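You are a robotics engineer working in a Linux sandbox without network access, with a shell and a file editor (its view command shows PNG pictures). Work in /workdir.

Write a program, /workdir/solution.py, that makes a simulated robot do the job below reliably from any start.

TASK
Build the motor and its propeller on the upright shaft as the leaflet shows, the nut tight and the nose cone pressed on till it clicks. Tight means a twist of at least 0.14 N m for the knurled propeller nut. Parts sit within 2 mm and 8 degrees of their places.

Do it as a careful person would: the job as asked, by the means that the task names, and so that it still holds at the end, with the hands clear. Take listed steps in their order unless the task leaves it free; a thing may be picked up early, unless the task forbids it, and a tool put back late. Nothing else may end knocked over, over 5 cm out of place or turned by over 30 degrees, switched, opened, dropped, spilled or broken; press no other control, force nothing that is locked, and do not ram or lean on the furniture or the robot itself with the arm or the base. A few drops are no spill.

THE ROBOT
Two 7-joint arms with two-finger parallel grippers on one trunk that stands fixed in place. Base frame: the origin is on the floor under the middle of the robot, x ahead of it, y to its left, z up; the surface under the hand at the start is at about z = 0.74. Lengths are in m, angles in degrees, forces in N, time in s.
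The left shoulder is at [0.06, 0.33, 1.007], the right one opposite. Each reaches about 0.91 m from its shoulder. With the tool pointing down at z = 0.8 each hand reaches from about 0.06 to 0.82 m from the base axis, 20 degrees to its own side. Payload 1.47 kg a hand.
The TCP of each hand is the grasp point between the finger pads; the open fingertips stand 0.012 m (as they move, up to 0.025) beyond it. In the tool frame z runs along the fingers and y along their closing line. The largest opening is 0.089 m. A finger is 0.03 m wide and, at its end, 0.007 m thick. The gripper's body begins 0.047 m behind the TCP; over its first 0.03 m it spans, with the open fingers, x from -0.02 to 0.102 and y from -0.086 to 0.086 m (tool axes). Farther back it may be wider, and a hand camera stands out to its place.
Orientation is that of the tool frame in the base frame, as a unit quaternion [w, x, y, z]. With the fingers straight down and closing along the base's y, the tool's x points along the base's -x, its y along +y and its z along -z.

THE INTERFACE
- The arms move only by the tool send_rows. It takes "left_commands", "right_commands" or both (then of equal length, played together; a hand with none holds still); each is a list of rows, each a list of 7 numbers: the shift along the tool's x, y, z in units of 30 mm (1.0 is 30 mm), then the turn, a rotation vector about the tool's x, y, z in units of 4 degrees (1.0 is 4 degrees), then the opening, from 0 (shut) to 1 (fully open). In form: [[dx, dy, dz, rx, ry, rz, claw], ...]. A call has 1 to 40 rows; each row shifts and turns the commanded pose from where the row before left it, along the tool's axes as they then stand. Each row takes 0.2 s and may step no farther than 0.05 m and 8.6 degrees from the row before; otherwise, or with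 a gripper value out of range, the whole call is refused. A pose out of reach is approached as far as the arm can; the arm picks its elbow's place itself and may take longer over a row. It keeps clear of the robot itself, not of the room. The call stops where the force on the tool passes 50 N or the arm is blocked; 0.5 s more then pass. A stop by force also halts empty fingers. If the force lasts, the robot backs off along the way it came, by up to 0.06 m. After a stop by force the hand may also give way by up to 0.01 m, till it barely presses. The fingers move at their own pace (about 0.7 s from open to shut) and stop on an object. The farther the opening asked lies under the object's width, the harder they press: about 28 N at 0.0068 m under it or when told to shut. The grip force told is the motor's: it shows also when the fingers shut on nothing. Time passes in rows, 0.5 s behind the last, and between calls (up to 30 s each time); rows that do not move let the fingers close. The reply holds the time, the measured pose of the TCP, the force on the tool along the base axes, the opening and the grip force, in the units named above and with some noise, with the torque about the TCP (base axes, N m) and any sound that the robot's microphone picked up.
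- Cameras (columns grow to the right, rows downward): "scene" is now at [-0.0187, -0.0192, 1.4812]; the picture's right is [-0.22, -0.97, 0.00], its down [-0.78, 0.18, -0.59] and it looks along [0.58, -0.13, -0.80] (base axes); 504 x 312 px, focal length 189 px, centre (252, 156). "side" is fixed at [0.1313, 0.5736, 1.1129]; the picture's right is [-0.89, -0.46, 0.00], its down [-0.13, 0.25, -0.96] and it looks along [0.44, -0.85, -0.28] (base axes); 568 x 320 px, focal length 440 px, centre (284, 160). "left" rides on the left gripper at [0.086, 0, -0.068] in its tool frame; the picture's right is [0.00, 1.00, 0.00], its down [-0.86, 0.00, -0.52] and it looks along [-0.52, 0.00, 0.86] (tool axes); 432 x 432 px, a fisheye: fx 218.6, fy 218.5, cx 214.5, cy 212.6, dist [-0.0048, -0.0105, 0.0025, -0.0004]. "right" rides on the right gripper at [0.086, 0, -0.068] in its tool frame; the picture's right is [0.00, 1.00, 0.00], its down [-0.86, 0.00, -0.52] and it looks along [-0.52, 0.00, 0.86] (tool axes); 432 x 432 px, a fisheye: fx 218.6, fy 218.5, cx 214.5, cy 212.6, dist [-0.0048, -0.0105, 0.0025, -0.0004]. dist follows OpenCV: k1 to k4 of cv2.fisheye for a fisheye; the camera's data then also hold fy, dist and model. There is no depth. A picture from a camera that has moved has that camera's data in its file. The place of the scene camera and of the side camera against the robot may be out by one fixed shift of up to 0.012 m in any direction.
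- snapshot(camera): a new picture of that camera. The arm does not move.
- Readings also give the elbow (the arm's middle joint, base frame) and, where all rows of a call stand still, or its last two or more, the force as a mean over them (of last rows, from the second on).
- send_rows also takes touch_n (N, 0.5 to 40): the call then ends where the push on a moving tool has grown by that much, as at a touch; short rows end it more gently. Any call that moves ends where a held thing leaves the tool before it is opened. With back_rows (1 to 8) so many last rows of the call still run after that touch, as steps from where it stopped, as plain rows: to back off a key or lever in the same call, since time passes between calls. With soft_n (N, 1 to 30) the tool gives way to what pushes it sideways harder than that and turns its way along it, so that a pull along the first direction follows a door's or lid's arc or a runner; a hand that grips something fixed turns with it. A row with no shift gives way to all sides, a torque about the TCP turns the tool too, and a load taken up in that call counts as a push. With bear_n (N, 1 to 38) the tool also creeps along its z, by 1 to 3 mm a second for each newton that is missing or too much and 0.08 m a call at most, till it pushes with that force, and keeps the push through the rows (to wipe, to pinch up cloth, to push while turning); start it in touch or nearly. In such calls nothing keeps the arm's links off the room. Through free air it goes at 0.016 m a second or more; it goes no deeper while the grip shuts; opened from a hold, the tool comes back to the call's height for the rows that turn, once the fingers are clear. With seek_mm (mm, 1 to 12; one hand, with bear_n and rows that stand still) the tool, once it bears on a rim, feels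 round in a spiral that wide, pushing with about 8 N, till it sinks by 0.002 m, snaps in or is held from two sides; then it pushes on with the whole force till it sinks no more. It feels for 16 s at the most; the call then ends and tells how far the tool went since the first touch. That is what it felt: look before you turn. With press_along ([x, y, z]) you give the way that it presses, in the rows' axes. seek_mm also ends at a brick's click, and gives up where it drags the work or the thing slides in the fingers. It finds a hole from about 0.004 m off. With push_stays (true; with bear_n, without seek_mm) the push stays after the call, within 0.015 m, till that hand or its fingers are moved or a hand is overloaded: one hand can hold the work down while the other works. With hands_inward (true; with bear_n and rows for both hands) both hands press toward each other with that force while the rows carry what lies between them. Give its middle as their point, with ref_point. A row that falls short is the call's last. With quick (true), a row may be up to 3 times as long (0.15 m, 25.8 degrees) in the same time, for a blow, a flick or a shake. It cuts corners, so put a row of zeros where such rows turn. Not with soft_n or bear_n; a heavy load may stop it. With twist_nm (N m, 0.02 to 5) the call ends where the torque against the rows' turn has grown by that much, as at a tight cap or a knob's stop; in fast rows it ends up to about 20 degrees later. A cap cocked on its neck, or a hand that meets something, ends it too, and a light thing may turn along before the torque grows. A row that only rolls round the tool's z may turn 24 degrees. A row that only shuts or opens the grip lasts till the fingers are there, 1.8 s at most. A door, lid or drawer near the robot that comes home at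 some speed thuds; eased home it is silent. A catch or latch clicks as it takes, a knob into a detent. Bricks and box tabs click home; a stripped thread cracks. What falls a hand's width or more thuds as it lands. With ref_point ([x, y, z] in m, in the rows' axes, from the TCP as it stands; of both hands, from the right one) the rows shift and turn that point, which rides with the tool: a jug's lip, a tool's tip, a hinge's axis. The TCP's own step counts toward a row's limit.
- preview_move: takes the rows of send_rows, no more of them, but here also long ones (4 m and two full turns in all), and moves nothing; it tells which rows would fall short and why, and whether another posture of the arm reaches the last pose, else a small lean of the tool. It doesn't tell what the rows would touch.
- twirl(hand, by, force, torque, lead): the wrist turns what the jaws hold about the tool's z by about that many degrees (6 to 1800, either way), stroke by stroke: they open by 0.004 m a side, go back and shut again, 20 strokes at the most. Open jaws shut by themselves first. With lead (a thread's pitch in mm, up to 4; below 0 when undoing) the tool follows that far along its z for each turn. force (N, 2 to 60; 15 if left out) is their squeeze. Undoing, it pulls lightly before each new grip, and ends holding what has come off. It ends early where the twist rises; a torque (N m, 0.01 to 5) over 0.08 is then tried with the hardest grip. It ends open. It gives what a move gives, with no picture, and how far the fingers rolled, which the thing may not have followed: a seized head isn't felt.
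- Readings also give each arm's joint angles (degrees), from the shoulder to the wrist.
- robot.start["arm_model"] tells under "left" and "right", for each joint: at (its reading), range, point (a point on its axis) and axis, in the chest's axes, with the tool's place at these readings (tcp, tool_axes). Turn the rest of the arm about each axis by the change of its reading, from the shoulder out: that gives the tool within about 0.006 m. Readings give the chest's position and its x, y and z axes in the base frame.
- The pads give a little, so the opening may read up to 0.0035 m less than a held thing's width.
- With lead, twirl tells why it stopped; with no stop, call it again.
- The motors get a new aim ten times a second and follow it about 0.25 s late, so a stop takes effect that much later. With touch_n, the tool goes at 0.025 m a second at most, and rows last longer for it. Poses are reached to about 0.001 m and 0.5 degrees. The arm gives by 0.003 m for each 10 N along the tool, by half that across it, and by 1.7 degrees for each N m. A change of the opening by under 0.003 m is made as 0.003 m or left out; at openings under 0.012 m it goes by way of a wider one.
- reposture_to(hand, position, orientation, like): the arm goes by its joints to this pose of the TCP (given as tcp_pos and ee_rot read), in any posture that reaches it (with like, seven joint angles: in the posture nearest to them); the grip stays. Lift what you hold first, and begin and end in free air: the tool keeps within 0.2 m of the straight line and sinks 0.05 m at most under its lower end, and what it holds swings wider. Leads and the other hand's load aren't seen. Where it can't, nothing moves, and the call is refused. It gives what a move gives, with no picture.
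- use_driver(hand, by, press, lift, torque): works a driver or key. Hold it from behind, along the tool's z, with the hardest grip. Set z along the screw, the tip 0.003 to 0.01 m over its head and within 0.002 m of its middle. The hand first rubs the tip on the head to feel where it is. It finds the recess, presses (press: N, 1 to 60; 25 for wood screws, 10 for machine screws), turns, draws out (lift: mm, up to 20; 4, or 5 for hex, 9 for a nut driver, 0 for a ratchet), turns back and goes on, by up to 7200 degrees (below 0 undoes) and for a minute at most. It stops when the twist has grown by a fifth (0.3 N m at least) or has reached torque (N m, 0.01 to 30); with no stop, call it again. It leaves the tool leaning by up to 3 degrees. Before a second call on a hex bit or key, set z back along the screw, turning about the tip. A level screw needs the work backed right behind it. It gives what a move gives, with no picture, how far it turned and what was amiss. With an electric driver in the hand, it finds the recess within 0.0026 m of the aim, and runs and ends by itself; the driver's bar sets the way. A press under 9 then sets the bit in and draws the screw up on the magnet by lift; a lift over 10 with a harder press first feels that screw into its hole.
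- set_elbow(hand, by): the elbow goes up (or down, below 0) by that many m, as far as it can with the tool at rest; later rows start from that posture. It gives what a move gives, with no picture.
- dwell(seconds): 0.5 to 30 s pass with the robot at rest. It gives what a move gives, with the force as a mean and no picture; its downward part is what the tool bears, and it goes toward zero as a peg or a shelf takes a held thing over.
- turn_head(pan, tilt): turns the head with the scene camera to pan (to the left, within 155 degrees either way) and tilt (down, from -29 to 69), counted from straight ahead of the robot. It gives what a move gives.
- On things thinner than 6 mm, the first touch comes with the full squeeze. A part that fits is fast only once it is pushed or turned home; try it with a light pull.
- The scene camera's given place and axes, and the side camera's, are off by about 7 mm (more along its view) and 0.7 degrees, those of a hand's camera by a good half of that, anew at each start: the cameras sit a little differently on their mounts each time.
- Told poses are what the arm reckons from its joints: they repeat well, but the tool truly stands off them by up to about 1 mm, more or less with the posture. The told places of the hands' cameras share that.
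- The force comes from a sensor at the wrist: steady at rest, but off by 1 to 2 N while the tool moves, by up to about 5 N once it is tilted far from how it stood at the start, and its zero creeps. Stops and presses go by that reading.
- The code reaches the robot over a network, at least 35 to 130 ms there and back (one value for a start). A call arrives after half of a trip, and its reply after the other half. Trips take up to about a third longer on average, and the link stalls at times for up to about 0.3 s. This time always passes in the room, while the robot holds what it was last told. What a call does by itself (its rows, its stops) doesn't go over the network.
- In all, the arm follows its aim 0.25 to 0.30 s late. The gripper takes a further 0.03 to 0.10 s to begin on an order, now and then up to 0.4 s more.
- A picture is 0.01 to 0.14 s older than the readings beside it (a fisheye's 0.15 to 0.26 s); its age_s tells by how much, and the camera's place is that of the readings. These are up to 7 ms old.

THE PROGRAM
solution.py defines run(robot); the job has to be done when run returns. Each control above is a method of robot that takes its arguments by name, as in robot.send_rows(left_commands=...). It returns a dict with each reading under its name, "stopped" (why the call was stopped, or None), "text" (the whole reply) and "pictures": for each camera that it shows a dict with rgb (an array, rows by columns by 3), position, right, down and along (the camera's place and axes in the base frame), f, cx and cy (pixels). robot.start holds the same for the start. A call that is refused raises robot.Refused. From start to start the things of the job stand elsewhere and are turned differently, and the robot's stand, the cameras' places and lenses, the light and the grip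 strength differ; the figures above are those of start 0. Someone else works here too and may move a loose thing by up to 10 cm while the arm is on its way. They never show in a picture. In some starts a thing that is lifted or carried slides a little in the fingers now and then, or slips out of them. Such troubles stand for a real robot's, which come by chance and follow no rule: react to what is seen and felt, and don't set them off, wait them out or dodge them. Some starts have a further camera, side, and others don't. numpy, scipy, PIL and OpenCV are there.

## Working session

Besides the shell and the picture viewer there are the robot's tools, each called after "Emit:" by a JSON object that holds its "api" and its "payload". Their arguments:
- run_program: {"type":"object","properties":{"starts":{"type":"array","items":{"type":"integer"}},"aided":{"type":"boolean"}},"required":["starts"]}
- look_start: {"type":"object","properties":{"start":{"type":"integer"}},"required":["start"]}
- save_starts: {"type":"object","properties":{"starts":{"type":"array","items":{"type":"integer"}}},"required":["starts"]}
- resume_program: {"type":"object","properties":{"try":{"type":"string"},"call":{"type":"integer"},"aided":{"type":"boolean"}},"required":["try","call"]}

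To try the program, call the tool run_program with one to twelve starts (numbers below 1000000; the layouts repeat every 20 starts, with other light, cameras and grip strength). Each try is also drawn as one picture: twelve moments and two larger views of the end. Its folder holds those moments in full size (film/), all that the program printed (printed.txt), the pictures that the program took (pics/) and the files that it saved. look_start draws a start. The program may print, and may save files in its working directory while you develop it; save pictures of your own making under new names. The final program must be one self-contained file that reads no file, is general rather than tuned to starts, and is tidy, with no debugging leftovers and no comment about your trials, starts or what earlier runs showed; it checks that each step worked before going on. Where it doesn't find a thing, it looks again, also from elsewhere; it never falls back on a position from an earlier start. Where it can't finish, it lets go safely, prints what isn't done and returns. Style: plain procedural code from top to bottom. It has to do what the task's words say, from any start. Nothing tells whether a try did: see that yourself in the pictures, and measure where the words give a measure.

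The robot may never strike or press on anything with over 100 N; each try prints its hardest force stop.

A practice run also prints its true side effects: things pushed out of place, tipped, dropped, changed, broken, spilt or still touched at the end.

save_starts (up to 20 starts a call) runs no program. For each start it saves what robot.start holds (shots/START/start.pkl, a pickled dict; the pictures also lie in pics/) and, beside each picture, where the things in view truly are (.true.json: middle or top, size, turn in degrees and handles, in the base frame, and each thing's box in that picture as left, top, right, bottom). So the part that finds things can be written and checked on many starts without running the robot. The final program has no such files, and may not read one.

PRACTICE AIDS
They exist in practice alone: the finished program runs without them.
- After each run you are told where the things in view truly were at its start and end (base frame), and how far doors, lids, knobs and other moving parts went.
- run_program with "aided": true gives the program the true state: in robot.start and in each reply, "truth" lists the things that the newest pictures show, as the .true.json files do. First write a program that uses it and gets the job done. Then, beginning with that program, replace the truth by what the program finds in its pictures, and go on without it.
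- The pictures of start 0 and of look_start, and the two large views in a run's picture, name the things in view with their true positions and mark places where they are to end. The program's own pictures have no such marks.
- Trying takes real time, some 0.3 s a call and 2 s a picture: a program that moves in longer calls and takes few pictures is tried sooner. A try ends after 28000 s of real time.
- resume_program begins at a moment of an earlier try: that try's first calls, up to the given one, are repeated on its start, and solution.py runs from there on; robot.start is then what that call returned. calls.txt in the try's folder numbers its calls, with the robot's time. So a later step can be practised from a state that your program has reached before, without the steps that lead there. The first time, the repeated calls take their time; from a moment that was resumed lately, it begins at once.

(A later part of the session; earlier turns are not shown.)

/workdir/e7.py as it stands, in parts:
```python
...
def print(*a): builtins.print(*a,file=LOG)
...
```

```bash
cd /workdir && ls && cat lib1.py && cat e7.py
```

```text
e1.py
e2.py
e3.py
e4.py
e5.py
e6.py
e7.py
lib0.py
lib1.py
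pics
runs
shots
solution.py
start0
tl.py
v
vl.py
import numpy as np, cv2, pickle
from scipy.spatial.transform import Rotation as Rot
from scipy.optimize import least_squares
np.set_printoptions(suppress=True,linewidth=200)
DOWN=np.diag([-1.,1,-1])
Z=np.array([0,0,1.])
S={}
def Rz(a): return Rot.from_euler('z',a,degrees=True).as_matrix()
def Ry(a): return Rot.from_euler('y',a,degrees=True).as_matrix()
def Rx(a): return Rot.from_euler('x',a,degrees=True).as_matrix()
def W(yaw,tilt): return Rz(yaw)@Ry(-tilt)@np.diag([1.,-1,-1])
def pose(h='right',r=None):
    r=r or S['r']
    return np.array(r[h+'_tcp_pos']),Rot.from_quat(r[h+'_ee_rot'],scalar_first=True).as_matrix()
def init(robot):
    S['robot']=robot;S['r']=robot.start;S['claw']={'left':1,'right':1};S['n']=0
    S['cmd']={h:pose(h) for h in ('left','right')}
def extra(r): return ' | '.join(r['text'].split('head pan, tilt')[1].split('\n')[1:])
def rows_to(h,p,R,claw,step=0.03,astep=6):
    p0,R0=S['cmd'][h]
    p=np.array(p,float)
    rv=Rot.from_matrix(R0.T@R).as_rotvec(degrees=True)
    n=int(max(1,np.ceil(np.linalg.norm(p-p0)/step),np.ceil(np.linalg.norm(rv)/astep)))
    rows=[]
    for i in range(n):
        Ri=R0@Rot.from_rotvec(rv*i/n,degrees=True).as_matrix()
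        rows.append([*map(float,Ri.T@(p-p0)/n/0.03),*map(float,rv/n/4),float(claw)])
    return rows
def show(tag,h='right'):
    q,Q=pose(h);p,R=S['cmd'][h];r=S['r']
    print(f'{S["n"]:3d} {tag:8s}',np.round(q*1000,1),'e',np.round((q-p)*1000,1),np.round(Rot.from_matrix(R.T@Q).as_rotvec(degrees=True),1),'F',r[h+'_force'],r[h+'_wrist_torque'],'w',r[h+'_width'],r[h+'_finger_force'],'J',np.round(r[h+'_joint angles']).astype(int),extra(r))
def send(h,rows,**kw):
    r=S['robot'].send_rows(**{h+'_commands':rows},**kw);S['r']=r;S['n']+=1
    return r
def move(p,R=None,claw=None,step=0.03,astep=6,h='right',tag='move',still=0,**kw):
    p0,R0=S['cmd'][h];p=np.array(p,float)
    if R is None:R=R0
    if claw is not None:S['claw'][h]=min(1,claw/0.0888)
    rows=rows_to(h,p,R,S['claw'][h],step,astep)+[[0]*6+[S['claw'][h]]]*still
    for i in range(0,len(rows),40):
        r=send(h,rows[i:i+40],**kw)
        if r['stopped']:break
    q,Q=pose(h)
    if r['stopped'] and np.linalg.norm(p-p0)>0:
        u=(p-p0)/np.linalg.norm(p-p0);p=p0+u*(u@(q-p0))
    S['cmd'][h]=(p,R)
    show(tag,h)
    if np.linalg.norm(q-p)>0.003: S['cmd'][h]=(q,Q)
    return r
def grip(w,h='right'):
    S['claw'][h]=min(1,w/0.0888)
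    r=send(h,[[0]*6+[S['claw'][h]]]*3);show('grip',h);return r
def ik(p,R,h='right'):
    m=S['model'][h]
    at=np.array(m['at']);pts=np.array(m['point'])+[0,0,1.007];ax=np.array(m['axis']);rg=np.array(m['range'])
    def fk(q):
        A=np.eye(3);t=np.zeros(3)
        for M,c in zip(Rot.from_rotvec(ax*np.radians(q-at)[:,None]).as_matrix(),pts):
            t=t+A@(c-M@c);A=A@M
        return A@(np.array(m['tcp'])+[0,0,1.007])+t,A@np.array(m['tool_axes']).T
    def f(q):
        a,A=fk(q);return np.r_[(a-p)*1000,Rot.from_matrix(A@R.T).as_rotvec()*200,q[2]*0.01,q[4]*0.003]
    s=least_squares(f,[0,10,0,90,0,70,0],bounds=rg.T)
    return s.x,np.linalg.norm(s.fun[:6])
def repost(p,R,h='right'):
    q,e=ik(np.array(p),R,h);print('ik',np.round(q),e)
    S['r']=S['robot'].reposture_to(hand=h,position=list(map(float,p)),orientation=list(map(float,Rot.from_matrix(R).as_quat(scalar_first=True))),like=list(map(float,q)));S['n']+=1
    S['cmd'][h]=(np.array(p,float),R);show('repost',h)
def snap(name,c='right'):
    r=S['robot'].snapshot(camera=c);S['n']+=1
    d=dict(S['r']);d.update(r)
    pickle.dump(d,open(name+'.pkl','wb'))
    return r
def truth(r,name):
    return [t for t in r['truth'] if t['name']==name]
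def reach(w): return np.interp(w,[0,.0161,.0269,.04,.0488,.0667,.0888],[.0243,.0252,.0252,.0244,.0232,.0199,.0124])
CAM=np.array([0.086,0,-0.068])
SH=np.array([0.06,-0.33,1.007])
LOG=open('log.txt','w',buffering=1)
import builtins
def print(*a): builtins.print(*a,file=LOG)
def stretch(p,R):
    w=p-0.247*R[:,2]-SH;u=w-(w@R[:,2])*R[:,2]
    return np.linalg.norm(w-0.076*u/np.linalg.norm(u))
def orient(p):
    az=np.degrees(np.arctan2(p[1]-SH[1],p[0]-SH[0]))
    for o in range(70,-1,-10):
        R=W(az+o,25)
        if max(stretch(np.r_[p[:2],z],R) for z in (0.78,0.91))<0.62:break
    return az+o
_show=show
def cur(r=None):
    r=r or S['r']
    L=[t for t in r['truth'] if t['name']==S.get('part')]
    if not L: return None
    t=min(L,key=lambda t:np.linalg.norm(np.array(t['centre'])-pose()[0]))
    return t
def show(tag,h='right'):
    _show(tag,h);t=cur()
    if t:
        q,Q=pose();print('      T',tag,S['r']['t'],t['centre'],t['yaw'],t['tilt'],'inhand',np.round(Q.T@(t['centre']-q)*1000,1))
def run(robot):
    init(robot);S['model']=robot.start['arm_model']
    T={t['name']:np.array(t['centre']) for t in robot.start['truth']}
    move([0.30,0.45,1.05],Rz(30)@DOWN,h='left',step=0.048)
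    st=T['motor stand'].copy();st[2]=0;B=T['motor kit board']
    repost([0.50,-0.28,1.0],W(90,25));snap('over')
    f=dict(step=0.048,astep=8.4)
    for i,(yaw,tilt,z) in enumerate(((0,0,0.90),(-90,0,0.90),(-90,0,0.84),(0,0,0.84),(90,0,0.84),(90,25,0.84),(90,25,0.905))):
        move(st+z*Z,W(yaw,tilt),still=1,**f);snap(f'cal{i+1}')
    L=[('b1','ball bearing',B+[0.085,0.13,0.012],.016,.006,-.002,0.775),
    ('mount','cross mount',None,.023,.028,.014,0.777),
    ('stator','copper stator',None,.042,.02,.009,0.781),
    ('b2','ball bearing',B+[0.085,0.19,0.012],.016,.006,-.001,0.801),
    ('spacer','brass spacer',B+[0.085,0.25,0.011],.012,.004,-.002,0.807),
    ('bell','motor bell',None,.05,.03,.012,0.786),
    ('hub','blue drive hub',None,.022,.01,0,0.816),
    ('plate','spinner backplate',None,.042,.004,-.002,0.826),
    ('prop','black propeller',None,.022,.012,0,0.83),
    ('washer','white washer',None,.019,.003,-.002,0.842),
    ('nut','knurled propeller nut',None,.025,.014,.002,0.852),
    ('cone','green nose cone',None,.027,.034,.003,0.86)]
    for k,n,p0,d,hh,e,seat in L:
      print('==',k);S['part']=n
      p=T[n] if p0 is None else p0
      for att in range(3):
        nm=f'{k}{att}'
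        yaw=90 if k=='prop' else orient(p);u=Rz(yaw)[:,0];R=W(yaw,25)
        move(np.r_[p[:2],0.91]-0.12*u,R,claw=0.07,**f,still=1);snap(nm+'A')
        move(np.r_[p[:2],0.91]-0.01*u,**f)
        move(np.r_[p[:2],0.82]-0.01*u,still=1,touch_n=0 or None,**f) if 0 else move(np.r_[p[:2],0.82]-0.01*u,still=1,**f)
        t=cur(snap(nm+'C'))
        c=np.array(t['centre'])
        if np.linalg.norm(c-p)>0.005:
            print('MOVED',p,c);p=c;move(np.r_[pose()[0][:2],0.91],**f);continue
        if t['tilt']>40: print('LYING');move(np.r_[pose()[0][:2],0.91],**f);break
        Q=np.eye(3)
        if t['tilt']>5:
            o=c-B;out=np.array([np.sign(o[0]),0,0]) if abs(o[0])-0.135>abs(o[1])-0.33 else np.array([0,np.sign(o[1]),0])
            Q=Rot.from_rotvec(np.cross(Z,out)*t['tilt'],degrees=True).as_matrix()
            if out[1]: yaw=20
        gx=-0.011 if k=='cone' else 0
        R=Q@W(yaw,25);foot=c-Q[:,2]*hh/2
        gt=np.array([gx,0,reach(d)])-e*(W(0,25).T@Z)
        move(foot-R@gt+0.03*Z,R,claw=d+0.016,**f)
        move(foot-R@gt,step=0.01,touch_n=8)
        grip(0);snap(nm+'G')
        if S['r']['right_width']<d-0.005:
            print('MISSED');grip(0.07);move(np.r_[pose()[0][:2],0.91],**f);p=np.array(cur(snap(nm+'X'))['centre']);continue
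        R1=W(90,25);g=R1@gt
        r=move(np.r_[S['cmd']['right'][0][:2],0.92],tag='lift',still=1)
        snap(nm+'L')
        if not r['stopped']: r=move(st+0.89*Z-g,R1,tag='carry',**f)
        if not r['stopped']: r=move(st+0.875*Z-g,still=2,tag='above')
        t=cur(snap(nm+'S'))
        if r['stopped'] or r['right_width']<d-0.005:
            print('LOST');grip(0.088);move(np.r_[pose()[0][:2],0.95],R1,**f);t=cur(snap(nm+'X'));print(t)
            if t is None: break
            p=np.array(t['centre'])
            if p[2]<0.7 or np.linalg.norm((p-st)[:2])<0.07: break
            continue
        for j in range(4):
            r=move(np.r_[S['cmd']['right'][0][:2],seat-0.004-g[2]],step=0.005,touch_n=3,tag='INSERT');t=cur()
            if t['foot_top_z'][0]<min(seat+0.02,0.865) or k=='cone' and j>0: break
            snap(nm+f'T{j}')
            o=st-t['centre'];o[2]=0
            move(S['cmd']['right'][0]+o*0.8+0.004*Z)
        if k=='cone':
            for j in range(14):
                r=move(S['cmd']['right'][0]-0.0015*Z,tag='PRESS',still=1)
                if r['right_force'][2]>30:break
            move(pose()[0])
        grip(d+0.012)
        if k not in('b1','spacer','cone','prop'):
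            top=seat+hh;w=max(d-0.006,0.012);g2=R1@np.array([-0.015,0,reach(w)])
            move(st+(top+0.012)*Z-g2);grip(w)
            move(st+(top-0.004)*Z-g2,step=0.002,touch_n=5,tag='TAP');print('   tap height',np.round(1000*(pose()[0][2]+g2[2]-top),1))
            move(st+(top+0.012)*Z-g2,claw=d+0.012)
        move(st+0.92*Z,still=1);r=snap(nm+'E');print('END',k,cur(r))
        if k=='nut':
            move(st+0.90*Z,W(90,0),claw=0.04)
            move(st+(0.854+0.025)*Z,step=0.01,touch_n=5)
            for j in range(3):
                S['r']=robot.twirl(hand='right',by=1500,force=20,torque=0.2,lead=1.0);S['n']+=1;show('twirl')
                if S['r']['stopped']:break
            S['cmd']['right']=pose();S['claw']['right']=0.45
            move(pose()[0]+0.08*Z)
            repost(st+0.98*Z,W(90,25))
        break
```

```bash
cd /workdir && cat vl.py && cat lib0.py | head -80 && ls runs && ls runs/008_start0 | head -150 | tr '\n' ' '
```

```text
import numpy as np, cv2, pickle
from lib0 import *
def project(c,P):
    d=np.asarray(P,float)-np.asarray(c['position'])
    x=d@np.asarray(c['right']);y=d@np.asarray(c['down']);z=d@np.asarray(c['along'])
    if c.get('model')=='fisheye':
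        r=np.hypot(x,y)+1e-12;t=np.arctan2(r,z);k=c['dist'];t2=t*t
        td=t*(1+t2*(k[0]+t2*(k[1]+t2*(k[2]+t2*k[3]))))
        return np.stack([c['cx']+c['f']*td*x/r,c['cy']+c['fy']*td*y/r],-1)
    return np.stack([c['cx']+c['f']*x/z,c['cy']+c['f']*y/z],-1)
def sample(c,P,interp=cv2.INTER_CUBIC):
    uv=project(c,P).astype(np.float32)
    return cv2.remap(c['rgb'],uv[...,0],uv[...,1],interp)
def load(p): return pickle.load(open(p,'rb'))
def save(n,im): cv2.imwrite('/workdir/v/'+n+'.png',np.ascontiguousarray(im[...,::-1]) if im.ndim==3 else im)
def grid(ims,n):
    ims=list(ims)
    while len(ims)%n: ims.append(np.zeros_like(ims[0]))
    return np.vstack([np.hstack(ims[i:i+n]) for i in range(0,len(ims),n)])
import numpy as np, cv2, pickle
from scipy.spatial.transform import Rotation as Rot
DOWN=np.diag([-1.,1,-1])
S={}
def Rz(a): return Rot.from_euler('z',a,degrees=True).as_matrix()
def Ry(a): return Rot.from_euler('y',a,degrees=True).as_matrix()
def Rx(a): return Rot.from_euler('x',a,degrees=True).as_matrix()
def pose(h,r=None):
    r=r or S['r']
    return np.array(r[h+'_tcp_pos']),Rot.from_quat(r[h+'_ee_rot'],scalar_first=True).as_matrix()
def init(robot):
    S['robot']=robot;S['r']=robot.start;S['claw']={'left':1,'right':1};S['n']=0
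def rows_to(h,p,R,claw,step=0.03,astep=6,start=None):
    p0,R0=start or pose(h)
    p=np.array(p,float)
    rv=Rot.from_matrix(R0.T@R).as_rotvec(degrees=True)
    n=int(max(1,np.ceil(np.linalg.norm(p-p0)/step),np.ceil(np.linalg.norm(rv)/astep)))
    rows=[]
    for i in range(n):
        Ri=R0@Rot.from_rotvec(rv*i/n,degrees=True).as_matrix()
        rows.append([*map(float,Ri.T@(p-p0)/n/0.03),*map(float,rv/n/4),float(claw)])
    return rows
def send(h,rows,**kw):
    r=S['robot'].send_rows(**{h+'_commands':rows},**kw);S['r']=r
    if r['stopped']: print('STOP',r['stopped'])
    return r
def move(h,p,R=None,claw=None,step=0.03,astep=6,**kw):
    if R is None:R=pose(h)[1]
    if claw is not None:S['claw'][h]=claw
    rows=rows_to(h,p,R,S['claw'][h],step,astep)
    for i in range(0,len(rows),40):
        r=send(h,rows[i:i+40],**kw)
        if r['stopped']:break
    q,Q=pose(h)
    print('move',h,np.round(p,4),'err mm',np.round((q-p)*1000,1),'deg',np.round(Rot.from_matrix(R.T@Q).as_rotvec(degrees=True),2),'F',r[h+'_force'],'w',r[h+'_width'],'t',r['t'])
    return r
def snap(c,name):
    r=S['robot'].snapshot(camera=c)
    pickle.dump(dict(r),open(name+'.pkl','wb'))
    cv2.imwrite(name+'.png',r['pictures'][c]['rgb'][...,::-1])
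    return r
CAM=np.array([0.086,0,-0.068])
002_start0
003_start0
004_start0
005_start0
006_start0
007_start0
007_start1
007_start17
007_start2
007_start4
007_start7
008_start0
008_start10
008_start12
008_start14
008_start16
008_start18
008_start19
008_start3
008_start5
008_start6
008_start8
008_start9
b10A.pkl b10C.pkl b10E.pkl b10G.pkl b10L.pkl b10S.pkl b20A.pkl b20C.pkl b20E.pkl b20G.pkl b20L.pkl b20S.pkl bell0A.pkl bell0C.pkl bell0E.pkl bell0G.pkl bell0L.pkl bell0S.pkl bell0T0.pkl cal1.pkl cal2.pkl cal3.pkl cal4.pkl cal5.pkl cal6.pkl cal7.pkl calls.txt cone0A.pkl cone0C.pkl film film.png hub0A.pkl hub0C.pkl hub0E.pkl hub0G.pkl hub0L.pkl hub0S.pkl log.txt mount0A.pkl mount0C.pkl mount0E.pkl mount0G.pkl mount0L.pkl mount0S.pkl nut0A.pkl nut0C.pkl nut0E.pkl nut0G.pkl nut0L.pkl nut0S.pkl over.pkl pics plate0A.pkl plate0C.pkl plate0E.pkl plate0G.pkl plate0L.pkl plate0S.pkl printed.txt prop0A.pkl prop0C.pkl prop0E.pkl prop0G.pkl prop0L.pkl prop0S.pkl solution.py spacer0A.pkl spacer0C.pkl spacer0E.pkl spacer0G.pkl spacer0L.pkl spacer0S.pkl stator0A.pkl stator0C.pkl stator0E.pkl stator0G.pkl stator0L.pkl stator0S.pkl stator0T0.pkl washer0A.pkl washer0C.pkl washer0E.pkl washer0G.pkl washer0L.pkl washer0S.pkl washer0T0.pkl 
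```

```bash
cd /workdir && for s in 3 14 18 5 8; do echo "=== $s"; grep -n -E "^==|LOST|MOVED|MISSED" runs/008_start$s/log.txt | tr '\n' ';'; echo; done; grep -B8 LOST runs/008_start14/log.txt | cut -c1-420
```

```text
=== 3
11:== b1;37:== mount;72:== stator;79:MOVED [0.422 0.165 0.759] [0.465 0.125 0.759];94:MISSED;111:MISSED;116:== b2;155:== spacer;181:== bell;188:MOVED [0.427 0.079 0.764] [0.419 0.073 0.764];207:LOST;247:== hub;282:== plate;321:== prop;347:== washer;382:== nut;434:== cone;
=== 14
11:== b1;37:== mount;72:== stator;107:== b2;142:== spacer;172:== bell;189:LOST;229:== hub;268:== plate;303:== prop;329:== washer;364:== nut;416:== cone;
=== 18
11:== b1;37:== mount;72:== stator;89:LOST;133:== b2;168:== spacer;194:== bell;209:LOST;224:== hub;263:== plate;298:== prop;324:== washer;363:== nut;421:== cone;
=== 5
11:== b1;37:== mount;76:== stator;111:== b2;150:== spacer;176:== bell;211:== hub;254:== plate;289:== prop;319:== washer;358:== nut;373:LOST;388:== cone;
=== 8
11:== b1;37:== mount;44:MOVED [ 0.559 -0.087  0.763] [ 0.555 -0.03   0.763];53:MOVED [ 0.555 -0.03   0.763] [0.553 0.    0.763];90:== stator;125:== b2;164:== spacer;194:== bell;233:== hub;272:== plate;311:== prop;337:== washer;372:== nut;424:== cone;
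129 move     [519.7 118.  781.4] e [ 0.6 -0.2 -0.4] [-0.  -0.1 -0.1] F [0.8, 0.3, 1.1] [-0.11, 0.09, 0.05] w 0.0664 0.1 J [ 10  50  36  90  -3  42 -80] 
      T move 172.4 [0.515, 0.127, 0.764] 22.0 0 inhand [ 1.9 -0.4 20.1]
130 grip     [519.8 117.8 781.7] e [ 0.7 -0.4 -0.1] [-0.  -0.1 -0.1] F [0.7, 0.5, 1.0] [-0.11, 0.04, 0.04] w 0.0501 27.8 J [ 10  50  36  90  -3  42 -80] 
      T grip 173.9 [0.516, 0.127, 0.764] 22.0 0 inhand [ 1.6  0.5 20.2]
132 lift     [519.2 118.1 919.7] e [ 0.1 -0.1 -0.3] [-0.  -0.1 -0.1] F [0.8, 0.3, 0.0] [-0.1, 0.08, 0.05] w 0.0501 28.1 J [  7  38  40  86   1  57 -76] 
      T lift 176.0 [0.515, 0.127, 0.902] 22.0 0 inhand [ 1.5 -0.  20.2]
134 carry    [562.3 -83.5 920.8] e [-0.4 -0.1 -0.9] [ 4.  -0.  -8.7] F [0.9, 0.5, 0.9] [-0.13, 0.1, 0.06] w 0.0 21.0 J [-18  21  40 107  14  52 -88] heard: thud | stopped in row 5 (right hand): the held thing left the tool; the commanded pose is now the measured one
      T carry 177.9 [0.539, 0.019, 0.764] -3.0 0 inhand [ 28.9  -6.  186.5]
LOST
```

```bash
cd /workdir && cat > an1.py <<'E'
import re,glob,numpy as np
for s in (0,3,5,6,8,9,10,12,14,16,18,19):
    part=None;out=[];g=None
    for l in open(f'runs/008_start{s}/log.txt'):
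        if l.startswith('=='): part=l.split()[1]
        m=re.match(r'\s+T (\w+) ([\d.]+) (\[.*?\]) (\S+) (\S+) inhand \[(.*)\]',l)
        if m:
            tag=m[1];ih=np.array(m[6].split(),float)
            if tag=='grip': g=ih;t0=m[5]
            if tag in('lift','carry','above'):
                d=ih-g
                if np.abs(d).max()>1.3 or (tag=='above' and float(m[5])>1.5): out.append(f'{part}:{tag} {np.round(d,1)} tilt {t0}->{m[5]}')
    print(s,*out,sep='\n   ')
E
python an1.py
```

```text
0
   b1:above [ 0.3 -0.8 -0.1] tilt 2->2
   b2:above [ 0.2  0.6 -0.8] tilt 1->2
   spacer:above [-0.4  0.1 -0.4] tilt 2->2
3
   spacer:above [ 0.4 -0.4 -0.4] tilt 1->2
   bell:carry [  5.7 -24.7 157.8] tilt 0->0
   hub:above [ 0.2 -0.5 -0.2] tilt 2->2
   plate:above [-0.1 -0.4 -0.2] tilt 1->3
   nut:above [0.4 0.  0.3] tilt 2->2
5
   b1:above [0.4 0.4 0.4] tilt 2->2
   mount:carry [-1.4  0.  -0.3] tilt 0->1
   washer:above [0.  0.2 0.1] tilt 2->2
   nut:lift [-53.1  37.1  99.9] tilt 2->180
6
   b1:above [-0.1  0.9 -0.2] tilt 2->2
   cone:above [1.1 0.5 0.4] tilt 41->9
8
   spacer:above [ 0.1 -0.2 -0.8] tilt 2->2
9
   b2:above [ 0.6 -0.3  0.1] tilt 2->2
   spacer:above [ 0.5 -0.4 -0.2] tilt 3->3
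10
12
   hub:above [ 0.4 -0.3 -0.4] tilt 2->2
14
   bell:carry [ 27.3  -6.5 166.3] tilt 0->0
16
   b2:above [0.2 0.3 0.1] tilt 3->3
   spacer:above [ 0.6 -0.5 -0.5] tilt 3->3
   hub:above [-0.2 -0.1 -0.2] tilt 1->2
   washer:above [-0.8 -0.2  0.1] tilt 2->2
   nut:above [-0.5  0.2 -0.5] tilt 2->2
   cone:carry [ 0.3 -0.3 -1.3] tilt 0->2
   cone:above [ 0.7 -0.6 -1.9] tilt 0->2
18
   stator:carry [ 18.2  18.  163.7] tilt 0->0
   spacer:above [0.3 0.1 0.3] tilt 7->7
   bell:lift [-42.8 -52.8 127.6] tilt 0->94
   cone:above [-0.1  0.1  0.4] tilt 3->3
19
   hub:lift [-0.7 -0.2 -2.1] tilt 0->2
   hub:carry [-1.1 -0.9 -3.4] tilt 0->1
   hub:above [-0.5 -0.8 -2.6] tilt 0->1
   plate:above [-0.6  0.2 -0.4] tilt 1->4
```

```bash
cd /workdir && sed -n 72,116p runs/008_start3/log.txt | cut -c1-260 | grep -E "T |MISS|MOVED|stopped"; echo; sed -n 181,247p runs/008_start3/log.txt | cut -c1-300| grep -E "T |MISS|MOVED|stopped|LOST"; echo; sed -n 358,388p runs/008_start5/log.txt | cut -c1-330; echo;  sed -n 194,224p runs/008_start18/log.txt | cut -c1-330 | grep -E "T |MISS|MOVED|stopped|LOST"
```

```text
      T move 74.1 [0.422, 0.165, 0.759] -50.0 0 inhand [ 45.6   0.6 187.5]
      T move 76.1 [0.422, 0.165, 0.759] -50.0 0 inhand [-52.2   0.4 141.4]
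      T move 78.1 [0.465, 0.125, 0.759] -50.0 0 inhand [-67.4  13.   35.8]
MOVED [0.422 0.165 0.759] [0.465 0.125 0.759]
      T move 79.9 [0.465, 0.125, 0.759] -50.0 0 inhand [-104.2   13.9  117.6]
      T move 81.6 [0.465, 0.125, 0.759] -50.0 0 inhand [ 46.6   0.3 187.3]
      T move 83.6 [0.465, 0.125, 0.759] -50.0 0 inhand [-52.1   0.8 142.1]
      T move 85.5 [0.465, 0.125, 0.759] -50.0 0 inhand [-14.9   0.9  60.3]
      T move 86.9 [0.465, 0.125, 0.759] -50.0 0 inhand [-10.3   0.4  50.9]
 70 move     [470.7 115.2 804.7] e [ 0.9 -0.8  0. ] [ 0.2 -0.1  0.1] F [0.2, -0.1, 1.0] [-0.03, 0.02, 0.0] w 0.0578 0.3 J [  5  43  42 101  -4  40 -78] stopped in row 3 (right hand): the force on the tool changed by as much as was asked; the commanded pose now
      T move 88.2 [0.465, 0.125, 0.759] -50.0 0 inhand [-9.  -0.2 46.2]
      T grip 89.8 [0.465, 0.125, 0.759] -50.0 0 inhand [-8.5  0.4 45.8]
MISSED
      T grip 91.6 [0.465, 0.125, 0.759] -50.0 0 inhand [-8.5  0.4 45.8]
      T move 92.9 [0.465, 0.125, 0.759] -50.0 0 inhand [-52.1   1.  142.8]
      T move 94.5 [0.465, 0.125, 0.759] -50.0 0 inhand [ 45.9   0.4 187.9]
      T move 95.8 [0.465, 0.125, 0.759] -50.0 0 inhand [-53.8   1.  141.6]
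      T move 97.0 [0.465, 0.125, 0.759] -50.0 0 inhand [-15.6   0.6  59.5]
      T move 97.8 [0.465, 0.125, 0.759] -50.0 0 inhand [-11.5   0.5  50.5]
 82 move     [470.2 115.3 792.3] e [ 0.4 -0.7  0. ] [0.2 0.1 0. ] F [0.3, -0.1, 1.7] [-0.02, 0.1, 0.01] w 0.0585 0.5 J [  6  45  41 101  -4  39 -78] stopped in row 4 (right hand): the force on the tool changed by as much as was asked; the commanded pose now li
      T move 99.6 [0.465, 0.125, 0.759] -50.0 0 inhand [-4.1  0.1 34.8]
      T grip 101.2 [0.465, 0.128, 0.759] -51.0 0 inhand [-2.9  0.5 40.3]
MISSED
      T grip 103.4 [0.465, 0.128, 0.759] -51.0 0 inhand [-3.2 -0.1 40.2]
      T move 104.6 [0.465, 0.128, 0.759] -51.0 0 inhand [-49.6   0.7 143. ]

      T move 156.6 [0.419, 0.073, 0.764] 141.0 0 inhand [ 45.8 -10.9 181.7]
      T move 157.8 [0.419, 0.073, 0.764] 141.0 0 inhand [-53.7 -10.8 135.5]
      T move 159.0 [0.419, 0.073, 0.764] 141.0 0 inhand [-16.8 -10.4  53.3]
MOVED [0.427 0.079 0.764] [0.419 0.073 0.764]
      T move 160.3 [0.419, 0.073, 0.764] 141.0 0 inhand [-55.1 -12.  134.4]
      T move 161.7 [0.419, 0.073, 0.764] 141.0 0 inhand [ 46.8  -1.3 182.2]
      T move 162.9 [0.419, 0.073, 0.764] 141.0 0 inhand [-52.7  -0.7 135.8]
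      T move 164.1 [0.419, 0.073, 0.764] 141.0 0 inhand [-14.6  -0.8  53.9]
      T move 165.4 [0.419, 0.073, 0.764] 141.0 0 inhand [-11.2  -1.   46.6]
      T move 167.2 [0.419, 0.073, 0.764] 141.0 0 inhand [ 1.3 -0.7 18.7]
      T grip 168.6 [0.419, 0.074, 0.764] 141.0 0 inhand [ 2.1 -0.1 19.1]
      T lift 170.4 [0.419, 0.074, 0.903] 141.0 0 inhand [ 2.1 -0.1 18.8]
148 carry    [497.3 -76.  921.3] e [ 0.6  0.3 -0.5] [ 4.1 -0.1 -9.5] F [0.2, -0.1, 0.6] [-0.03, 0.01, -0.01] w 0.0 21.3 J [-25  10  48 121  23  50 -92] heard: thud | stopped in row 4 (right hand): the held thing left the tool; the commanded pose is now the measured one
      T carry 171.9 [0.459, 0.0, 0.764] 133.0 0 inhand [  7.8 -24.8 176.9]
LOST
      T grip 173.9 [0.459, 0.0, 0.764] 133.0 0 inhand [  7.8 -24.3 177. ]
      T move 174.8 [0.459, 0.0, 0.764] 133.0 0 inhand [ -4.5 -25.2 202.6]
      T move 176.3 [0.459, 0.0, 0.764] 133.0 0 inhand [ 47.6  13.7 183.2]
      T move 177.5 [0.459, 0.0, 0.764] 133.0 0 inhand [-51.5   2.1 136.4]
      T move 178.7 [0.459, 0.0, 0.764] 133.0 0 inhand [-15.2   2.7  54.3]
      T move 179.9 [0.459, 0.0, 0.764] 133.0 0 inhand [-10.7   1.   46.6]
      T move 181.7 [0.459, 0.0, 0.764] 133.0 0 inhand [ 1.9  0.8 19.2]
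      T grip 183.3 [0.458, 0.0, 0.764] 133.0 0 inhand [ 2.2 -0.4 19.7]
      T lift 185.1 [0.458, 0.0, 0.902] 133.0 0 inhand [ 2.1 -0.1 19.5]
      T carry 187.4 [0.54, -0.148, 0.906] 114.0 0 inhand [ 2.7 -0.  19.9]
      T above 189.3 [0.539, -0.149, 0.891] 114.0 0 inhand [ 2.5 -0.6 19.1]
167 INSERT   [ 540.3 -159.8  817.6] e [ 0.3 -0.1  0. ] [ 0.1 -0.1 -0.2] F [-0.1, -0.3, 0.4] [0.01, 0.0, -0.01] w 0.0502 27.9 J [-24  22  38 124  19  35 -95] stopped in row 19 (right hand): the force on the tool changed by as much as was asked; the commanded pose now lies on the row's line, as far al
      T INSERT 194.0 [0.54, -0.15, 0.801] 114.0 0 inhand [ 1.9 -0.2 19.2]
      T grip 195.3 [0.54, -0.15, 0.801] 114.0 0 inhand [ 3.   0.2 19.6]
      T move 196.3 [0.54, -0.15, 0.801] 114.0 0 inhand [-26.    0.1  48.3]
      T grip 197.7 [0.54, -0.15, 0.801] 114.0 0 inhand [-26.1   0.2  48.2]
171 TAP      [ 540.1 -148.   843.3] e [ 0.1 -1.5  0. ] [ 0.2 -0.2 -0.2] F [-0.3, -0.3, 1.4] [0.01, 0.05, 0.01] w 0.0445 0.0 J [-24  19  39 123  20  38 -93] stopped in row 9 (right hand): the force on the tool changed by as much as was asked; the commanded pose now lies on the row's line, as far alon
      T TAP 200.2 [0.54, -0.15, 0.801] 114.0 0 inhand [-19.6  -0.   37.6]
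      T move 201.0 [0.54, -0.15, 0.801] 114.0 0 inhand [-26.    0.6  48.7]
      T move 202.4 [0.54, -0.15, 0.801] 114.0 0 inhand [-49.3   0.2 108.2]

== nut
244 move     [ 560.2 -508.9  910.2] e [ 0.  -2.2  0.2] [-0.2 -0.1 -0.1] F [-0.4, -0.1, 0.0] [0.01, -0.05, -0.02] w 0.07 0.0 J [ -57   18   31  110   19   56 -101] 
      T move 290.1 [0.615, -0.4, 0.768] -90.0 0 inhand [ 50.6  -1.5 180.3]
246 move     [ 611.2 -411.4  909.1] e [ 0.8 -2.5 -0.9] [-0.1 -0.2 -0. ] F [-0.7, -0.2, -0.4] [0.02, -0.1, -0.04] w 0.07 0.0 J [-47  20  34 110  18  50 -89] 
      T move 291.4 [0.615, -0.4, 0.768] -90.0 0 inhand [-48.4  -2.1 133.1]
247 move     [ 610.6 -410.3  819.2] e [ 0.2 -1.4 -0.8] [-0.2 -0.1 -0.1] F [-0.5, -0.2, 0.2] [0.02, -0.07, -0.01] w 0.07 0.0 J [-44  29  32 113  16  38 -92] 
      T move 292.6 [0.615, -0.4, 0.768] -90.0 0 inhand [-11.4  -1.   51.1]
249 move     [ 610.7 -410.5  815.2] e [ 0.6 -1.  -0.6] [-0.2 -0.1 -0.1] F [-0.5, -0.1, 0.3] [0.0, -0.06, -0.01] w 0.0408 0.1 J [-44  29  32 114  16  37 -92] 
      T move 293.5 [0.615, -0.4, 0.768] -90.0 0 inhand [-9.6 -1.1 47.6]
250 move     [ 611.  -410.9  785.7] e [ 0.9 -1.4 -0.1] [-0.2 -0.1 -0.1] F [-0.3, -0.2, 0.1] [0.03, -0.04, -0.01] w 0.0408 0.1 J [-44  33  31 114  15  34 -93] 
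      T move 295.3 [0.615, -0.4, 0.768] -90.0 0 inhand [ 3.  -1.5 20.9]
251 grip     [ 610.5 -410.4  785.5] e [ 0.4 -0.9 -0.3] [-0.1 -0.  -0.1] F [-2.1, 1.0, 0.1] [0.09, -0.01, 0.03] w 0.0232 24.8 J [-44  33  31 114  15  34 -93] 
      T grip 296.7 [0.616, -0.4, 0.768] -95.0 2 inhand [ 3.3  0.1 20.8]
253 lift     [ 610.  -410.8  886.3] e [-0.1 -1.3  0. ] [-0.2 -0.1  0.1] F [-0.6, -0.3, -0.5] [0.07, -0.08, -0.01] w 0.0 16.4 J [-46  21  33 111  18  47 -90] stopped in row 4 (right hand): the held thing left the tool; the commanded pose is now the measured one
      T lift 298.1 [0.646, -0.423, 0.756] -156.0 180 inhand [-49.8  37.2 120.7]
LOST
256 grip     [ 610.  -410.8  886.4] e [-0.1 -1.3  0.1] [-0.2 -0.1 -0.1] F [-0.5, 0.0, -0.1] [0.0, -0.07, -0.02] w 0.0884 0.1 J [-46  21  33 111  18  47 -90] 
      T grip 300.1 [0.646, -0.423, 0.756] -156.0 180 inhand [-49.9  37.2 120.7]
257 move     [ 609.4 -412.3  950.4] e [-0.6 -1.5  0.4] [-0.1 -0.3 -0.1] F [-0.3, 0.1, 0.2] [-0.02, -0.04, -0.02] w 0.0884 0.0 J [ -46   26   35   92   10   72 -107] 
      T move 301.5 [0.646, -0.423, 0.756] -156.0 180 inhand [-90.9  36.  172.3]
{'name': 'knurled propeller nut', 'centre': [0.646, -0.423, 0.756], 'size': [0.025, 0.025, 0.014], 'yaw': -156.0, 'tilt': 180, 'foot_top_z': [0.749, 0.763]}
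259 move     [ 587.  -529.6  910.5] e [-0.8 -1.7  0.5] [-0.5 -0.1  0.1] F [-0.4, -0.1, 0.1] [0.01, -0.04, -0.01] w 0.0704 0.0 J [-54  23  28 103  17  57 -98] 
      T move 303.1 [0.646, -0.423, 0.756] -156.0 180 inhand [ 45.4  -1.8 191.5]
261 move     [ 640.2 -435.1  910.2] e [-0.9 -3.4  0.2] [-0.2 -0.1  0. ] F [-0.1, -0.1, -0.1] [0.01, -0.02, 0.0] w 0.0704 0.1 J [-44  25  30 101  15  52 -87] 
      T move 305.2 [0.646, -0.423, 0.756] -156.0 180 inhand [-52.9  -1.3 145.5]
262 move     [ 641.9 -430.7  820.4] e [0.8 1.  0.4] [0. 0. 0.] F [-0.4, -0.1, 0.2] [0.01, -0.04, -0.02] w 0.0704 0.0 J [-42  34  28 105  14  40 -89] 
      T move 307.2 [0.646, -0.423, 0.756] -156.0 180 inhand [-19.2  -0.4  62.1]
LYING
264 move     [ 641.7 -428.9  909.6] e [-0.2  1.8 -0.4] [0. 0. 0.] F [-0.3, -0.1, -0.7] [0.04, -0.05, -0.01] w 0.0704 0.2 J [-43  25  30 102  16  52 -86] 
      T move 308.2 [0.646, -0.423, 0.756] -156.0 180 inhand [-58.2   0.4 142.3]
== cone

      T move 176.1 [0.362, -0.129, 0.764] -59.0 0 inhand [ 48.3  -0.9 182.3]
      T move 177.6 [0.362, -0.129, 0.764] -59.0 0 inhand [-52.1   0.2 135.6]
      T move 178.8 [0.362, -0.129, 0.764] -59.0 0 inhand [-13.7   0.2  54.4]
      T move 180.2 [0.362, -0.129, 0.764] -59.0 0 inhand [-10.2   0.1  47. ]
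      T move 182.1 [0.362, -0.129, 0.764] -59.0 0 inhand [ 2.4  0.1 19.9]
      T grip 183.7 [0.362, -0.129, 0.764] -59.0 0 inhand [ 2.5  0.1 19.9]
148 lift     [ 364.5 -139.1  919.1] e [ 0.2 -0.7  0. ] [-0.2 -0.3 -0.1] F [-0.3, -0.1, -0.5] [0.04, -0.04, -0.04] w 0.0236 2.6 J [ -17  -24   34  146   44   62 -114] stopped in row 6 (right hand): the held thing left the tool; the commanded pose is now the measured one
      T lift 185.5 [0.308, -0.127, 0.768] -92.0 94 inhand [-40.3 -52.7 147.5]
LOST
      T grip 187.6 [0.269, -0.127, 0.755] -115.0 180 inhand [-37.4 -90.4 162.8]
      T move 188.6 [0.269, -0.127, 0.755] -115.0 180 inhand [-69.5 -96.5 182.3]
      T move 190.2 [0.269, -0.127, 0.755] -115.0 180 inhand [ 44.6  -0.8 191.5]
      T move 191.5 [0.269, -0.127, 0.755] -115.0 180 inhand [-54.2   0.2 144.8]
      T move 192.7 [0.269, -0.127, 0.755] -115.0 180 inhand [-16.8  -0.5  63.7]
      T move 193.8 [0.269, -0.127, 0.755] -115.0 180 inhand [-53.2  -0.6 145.8]
```

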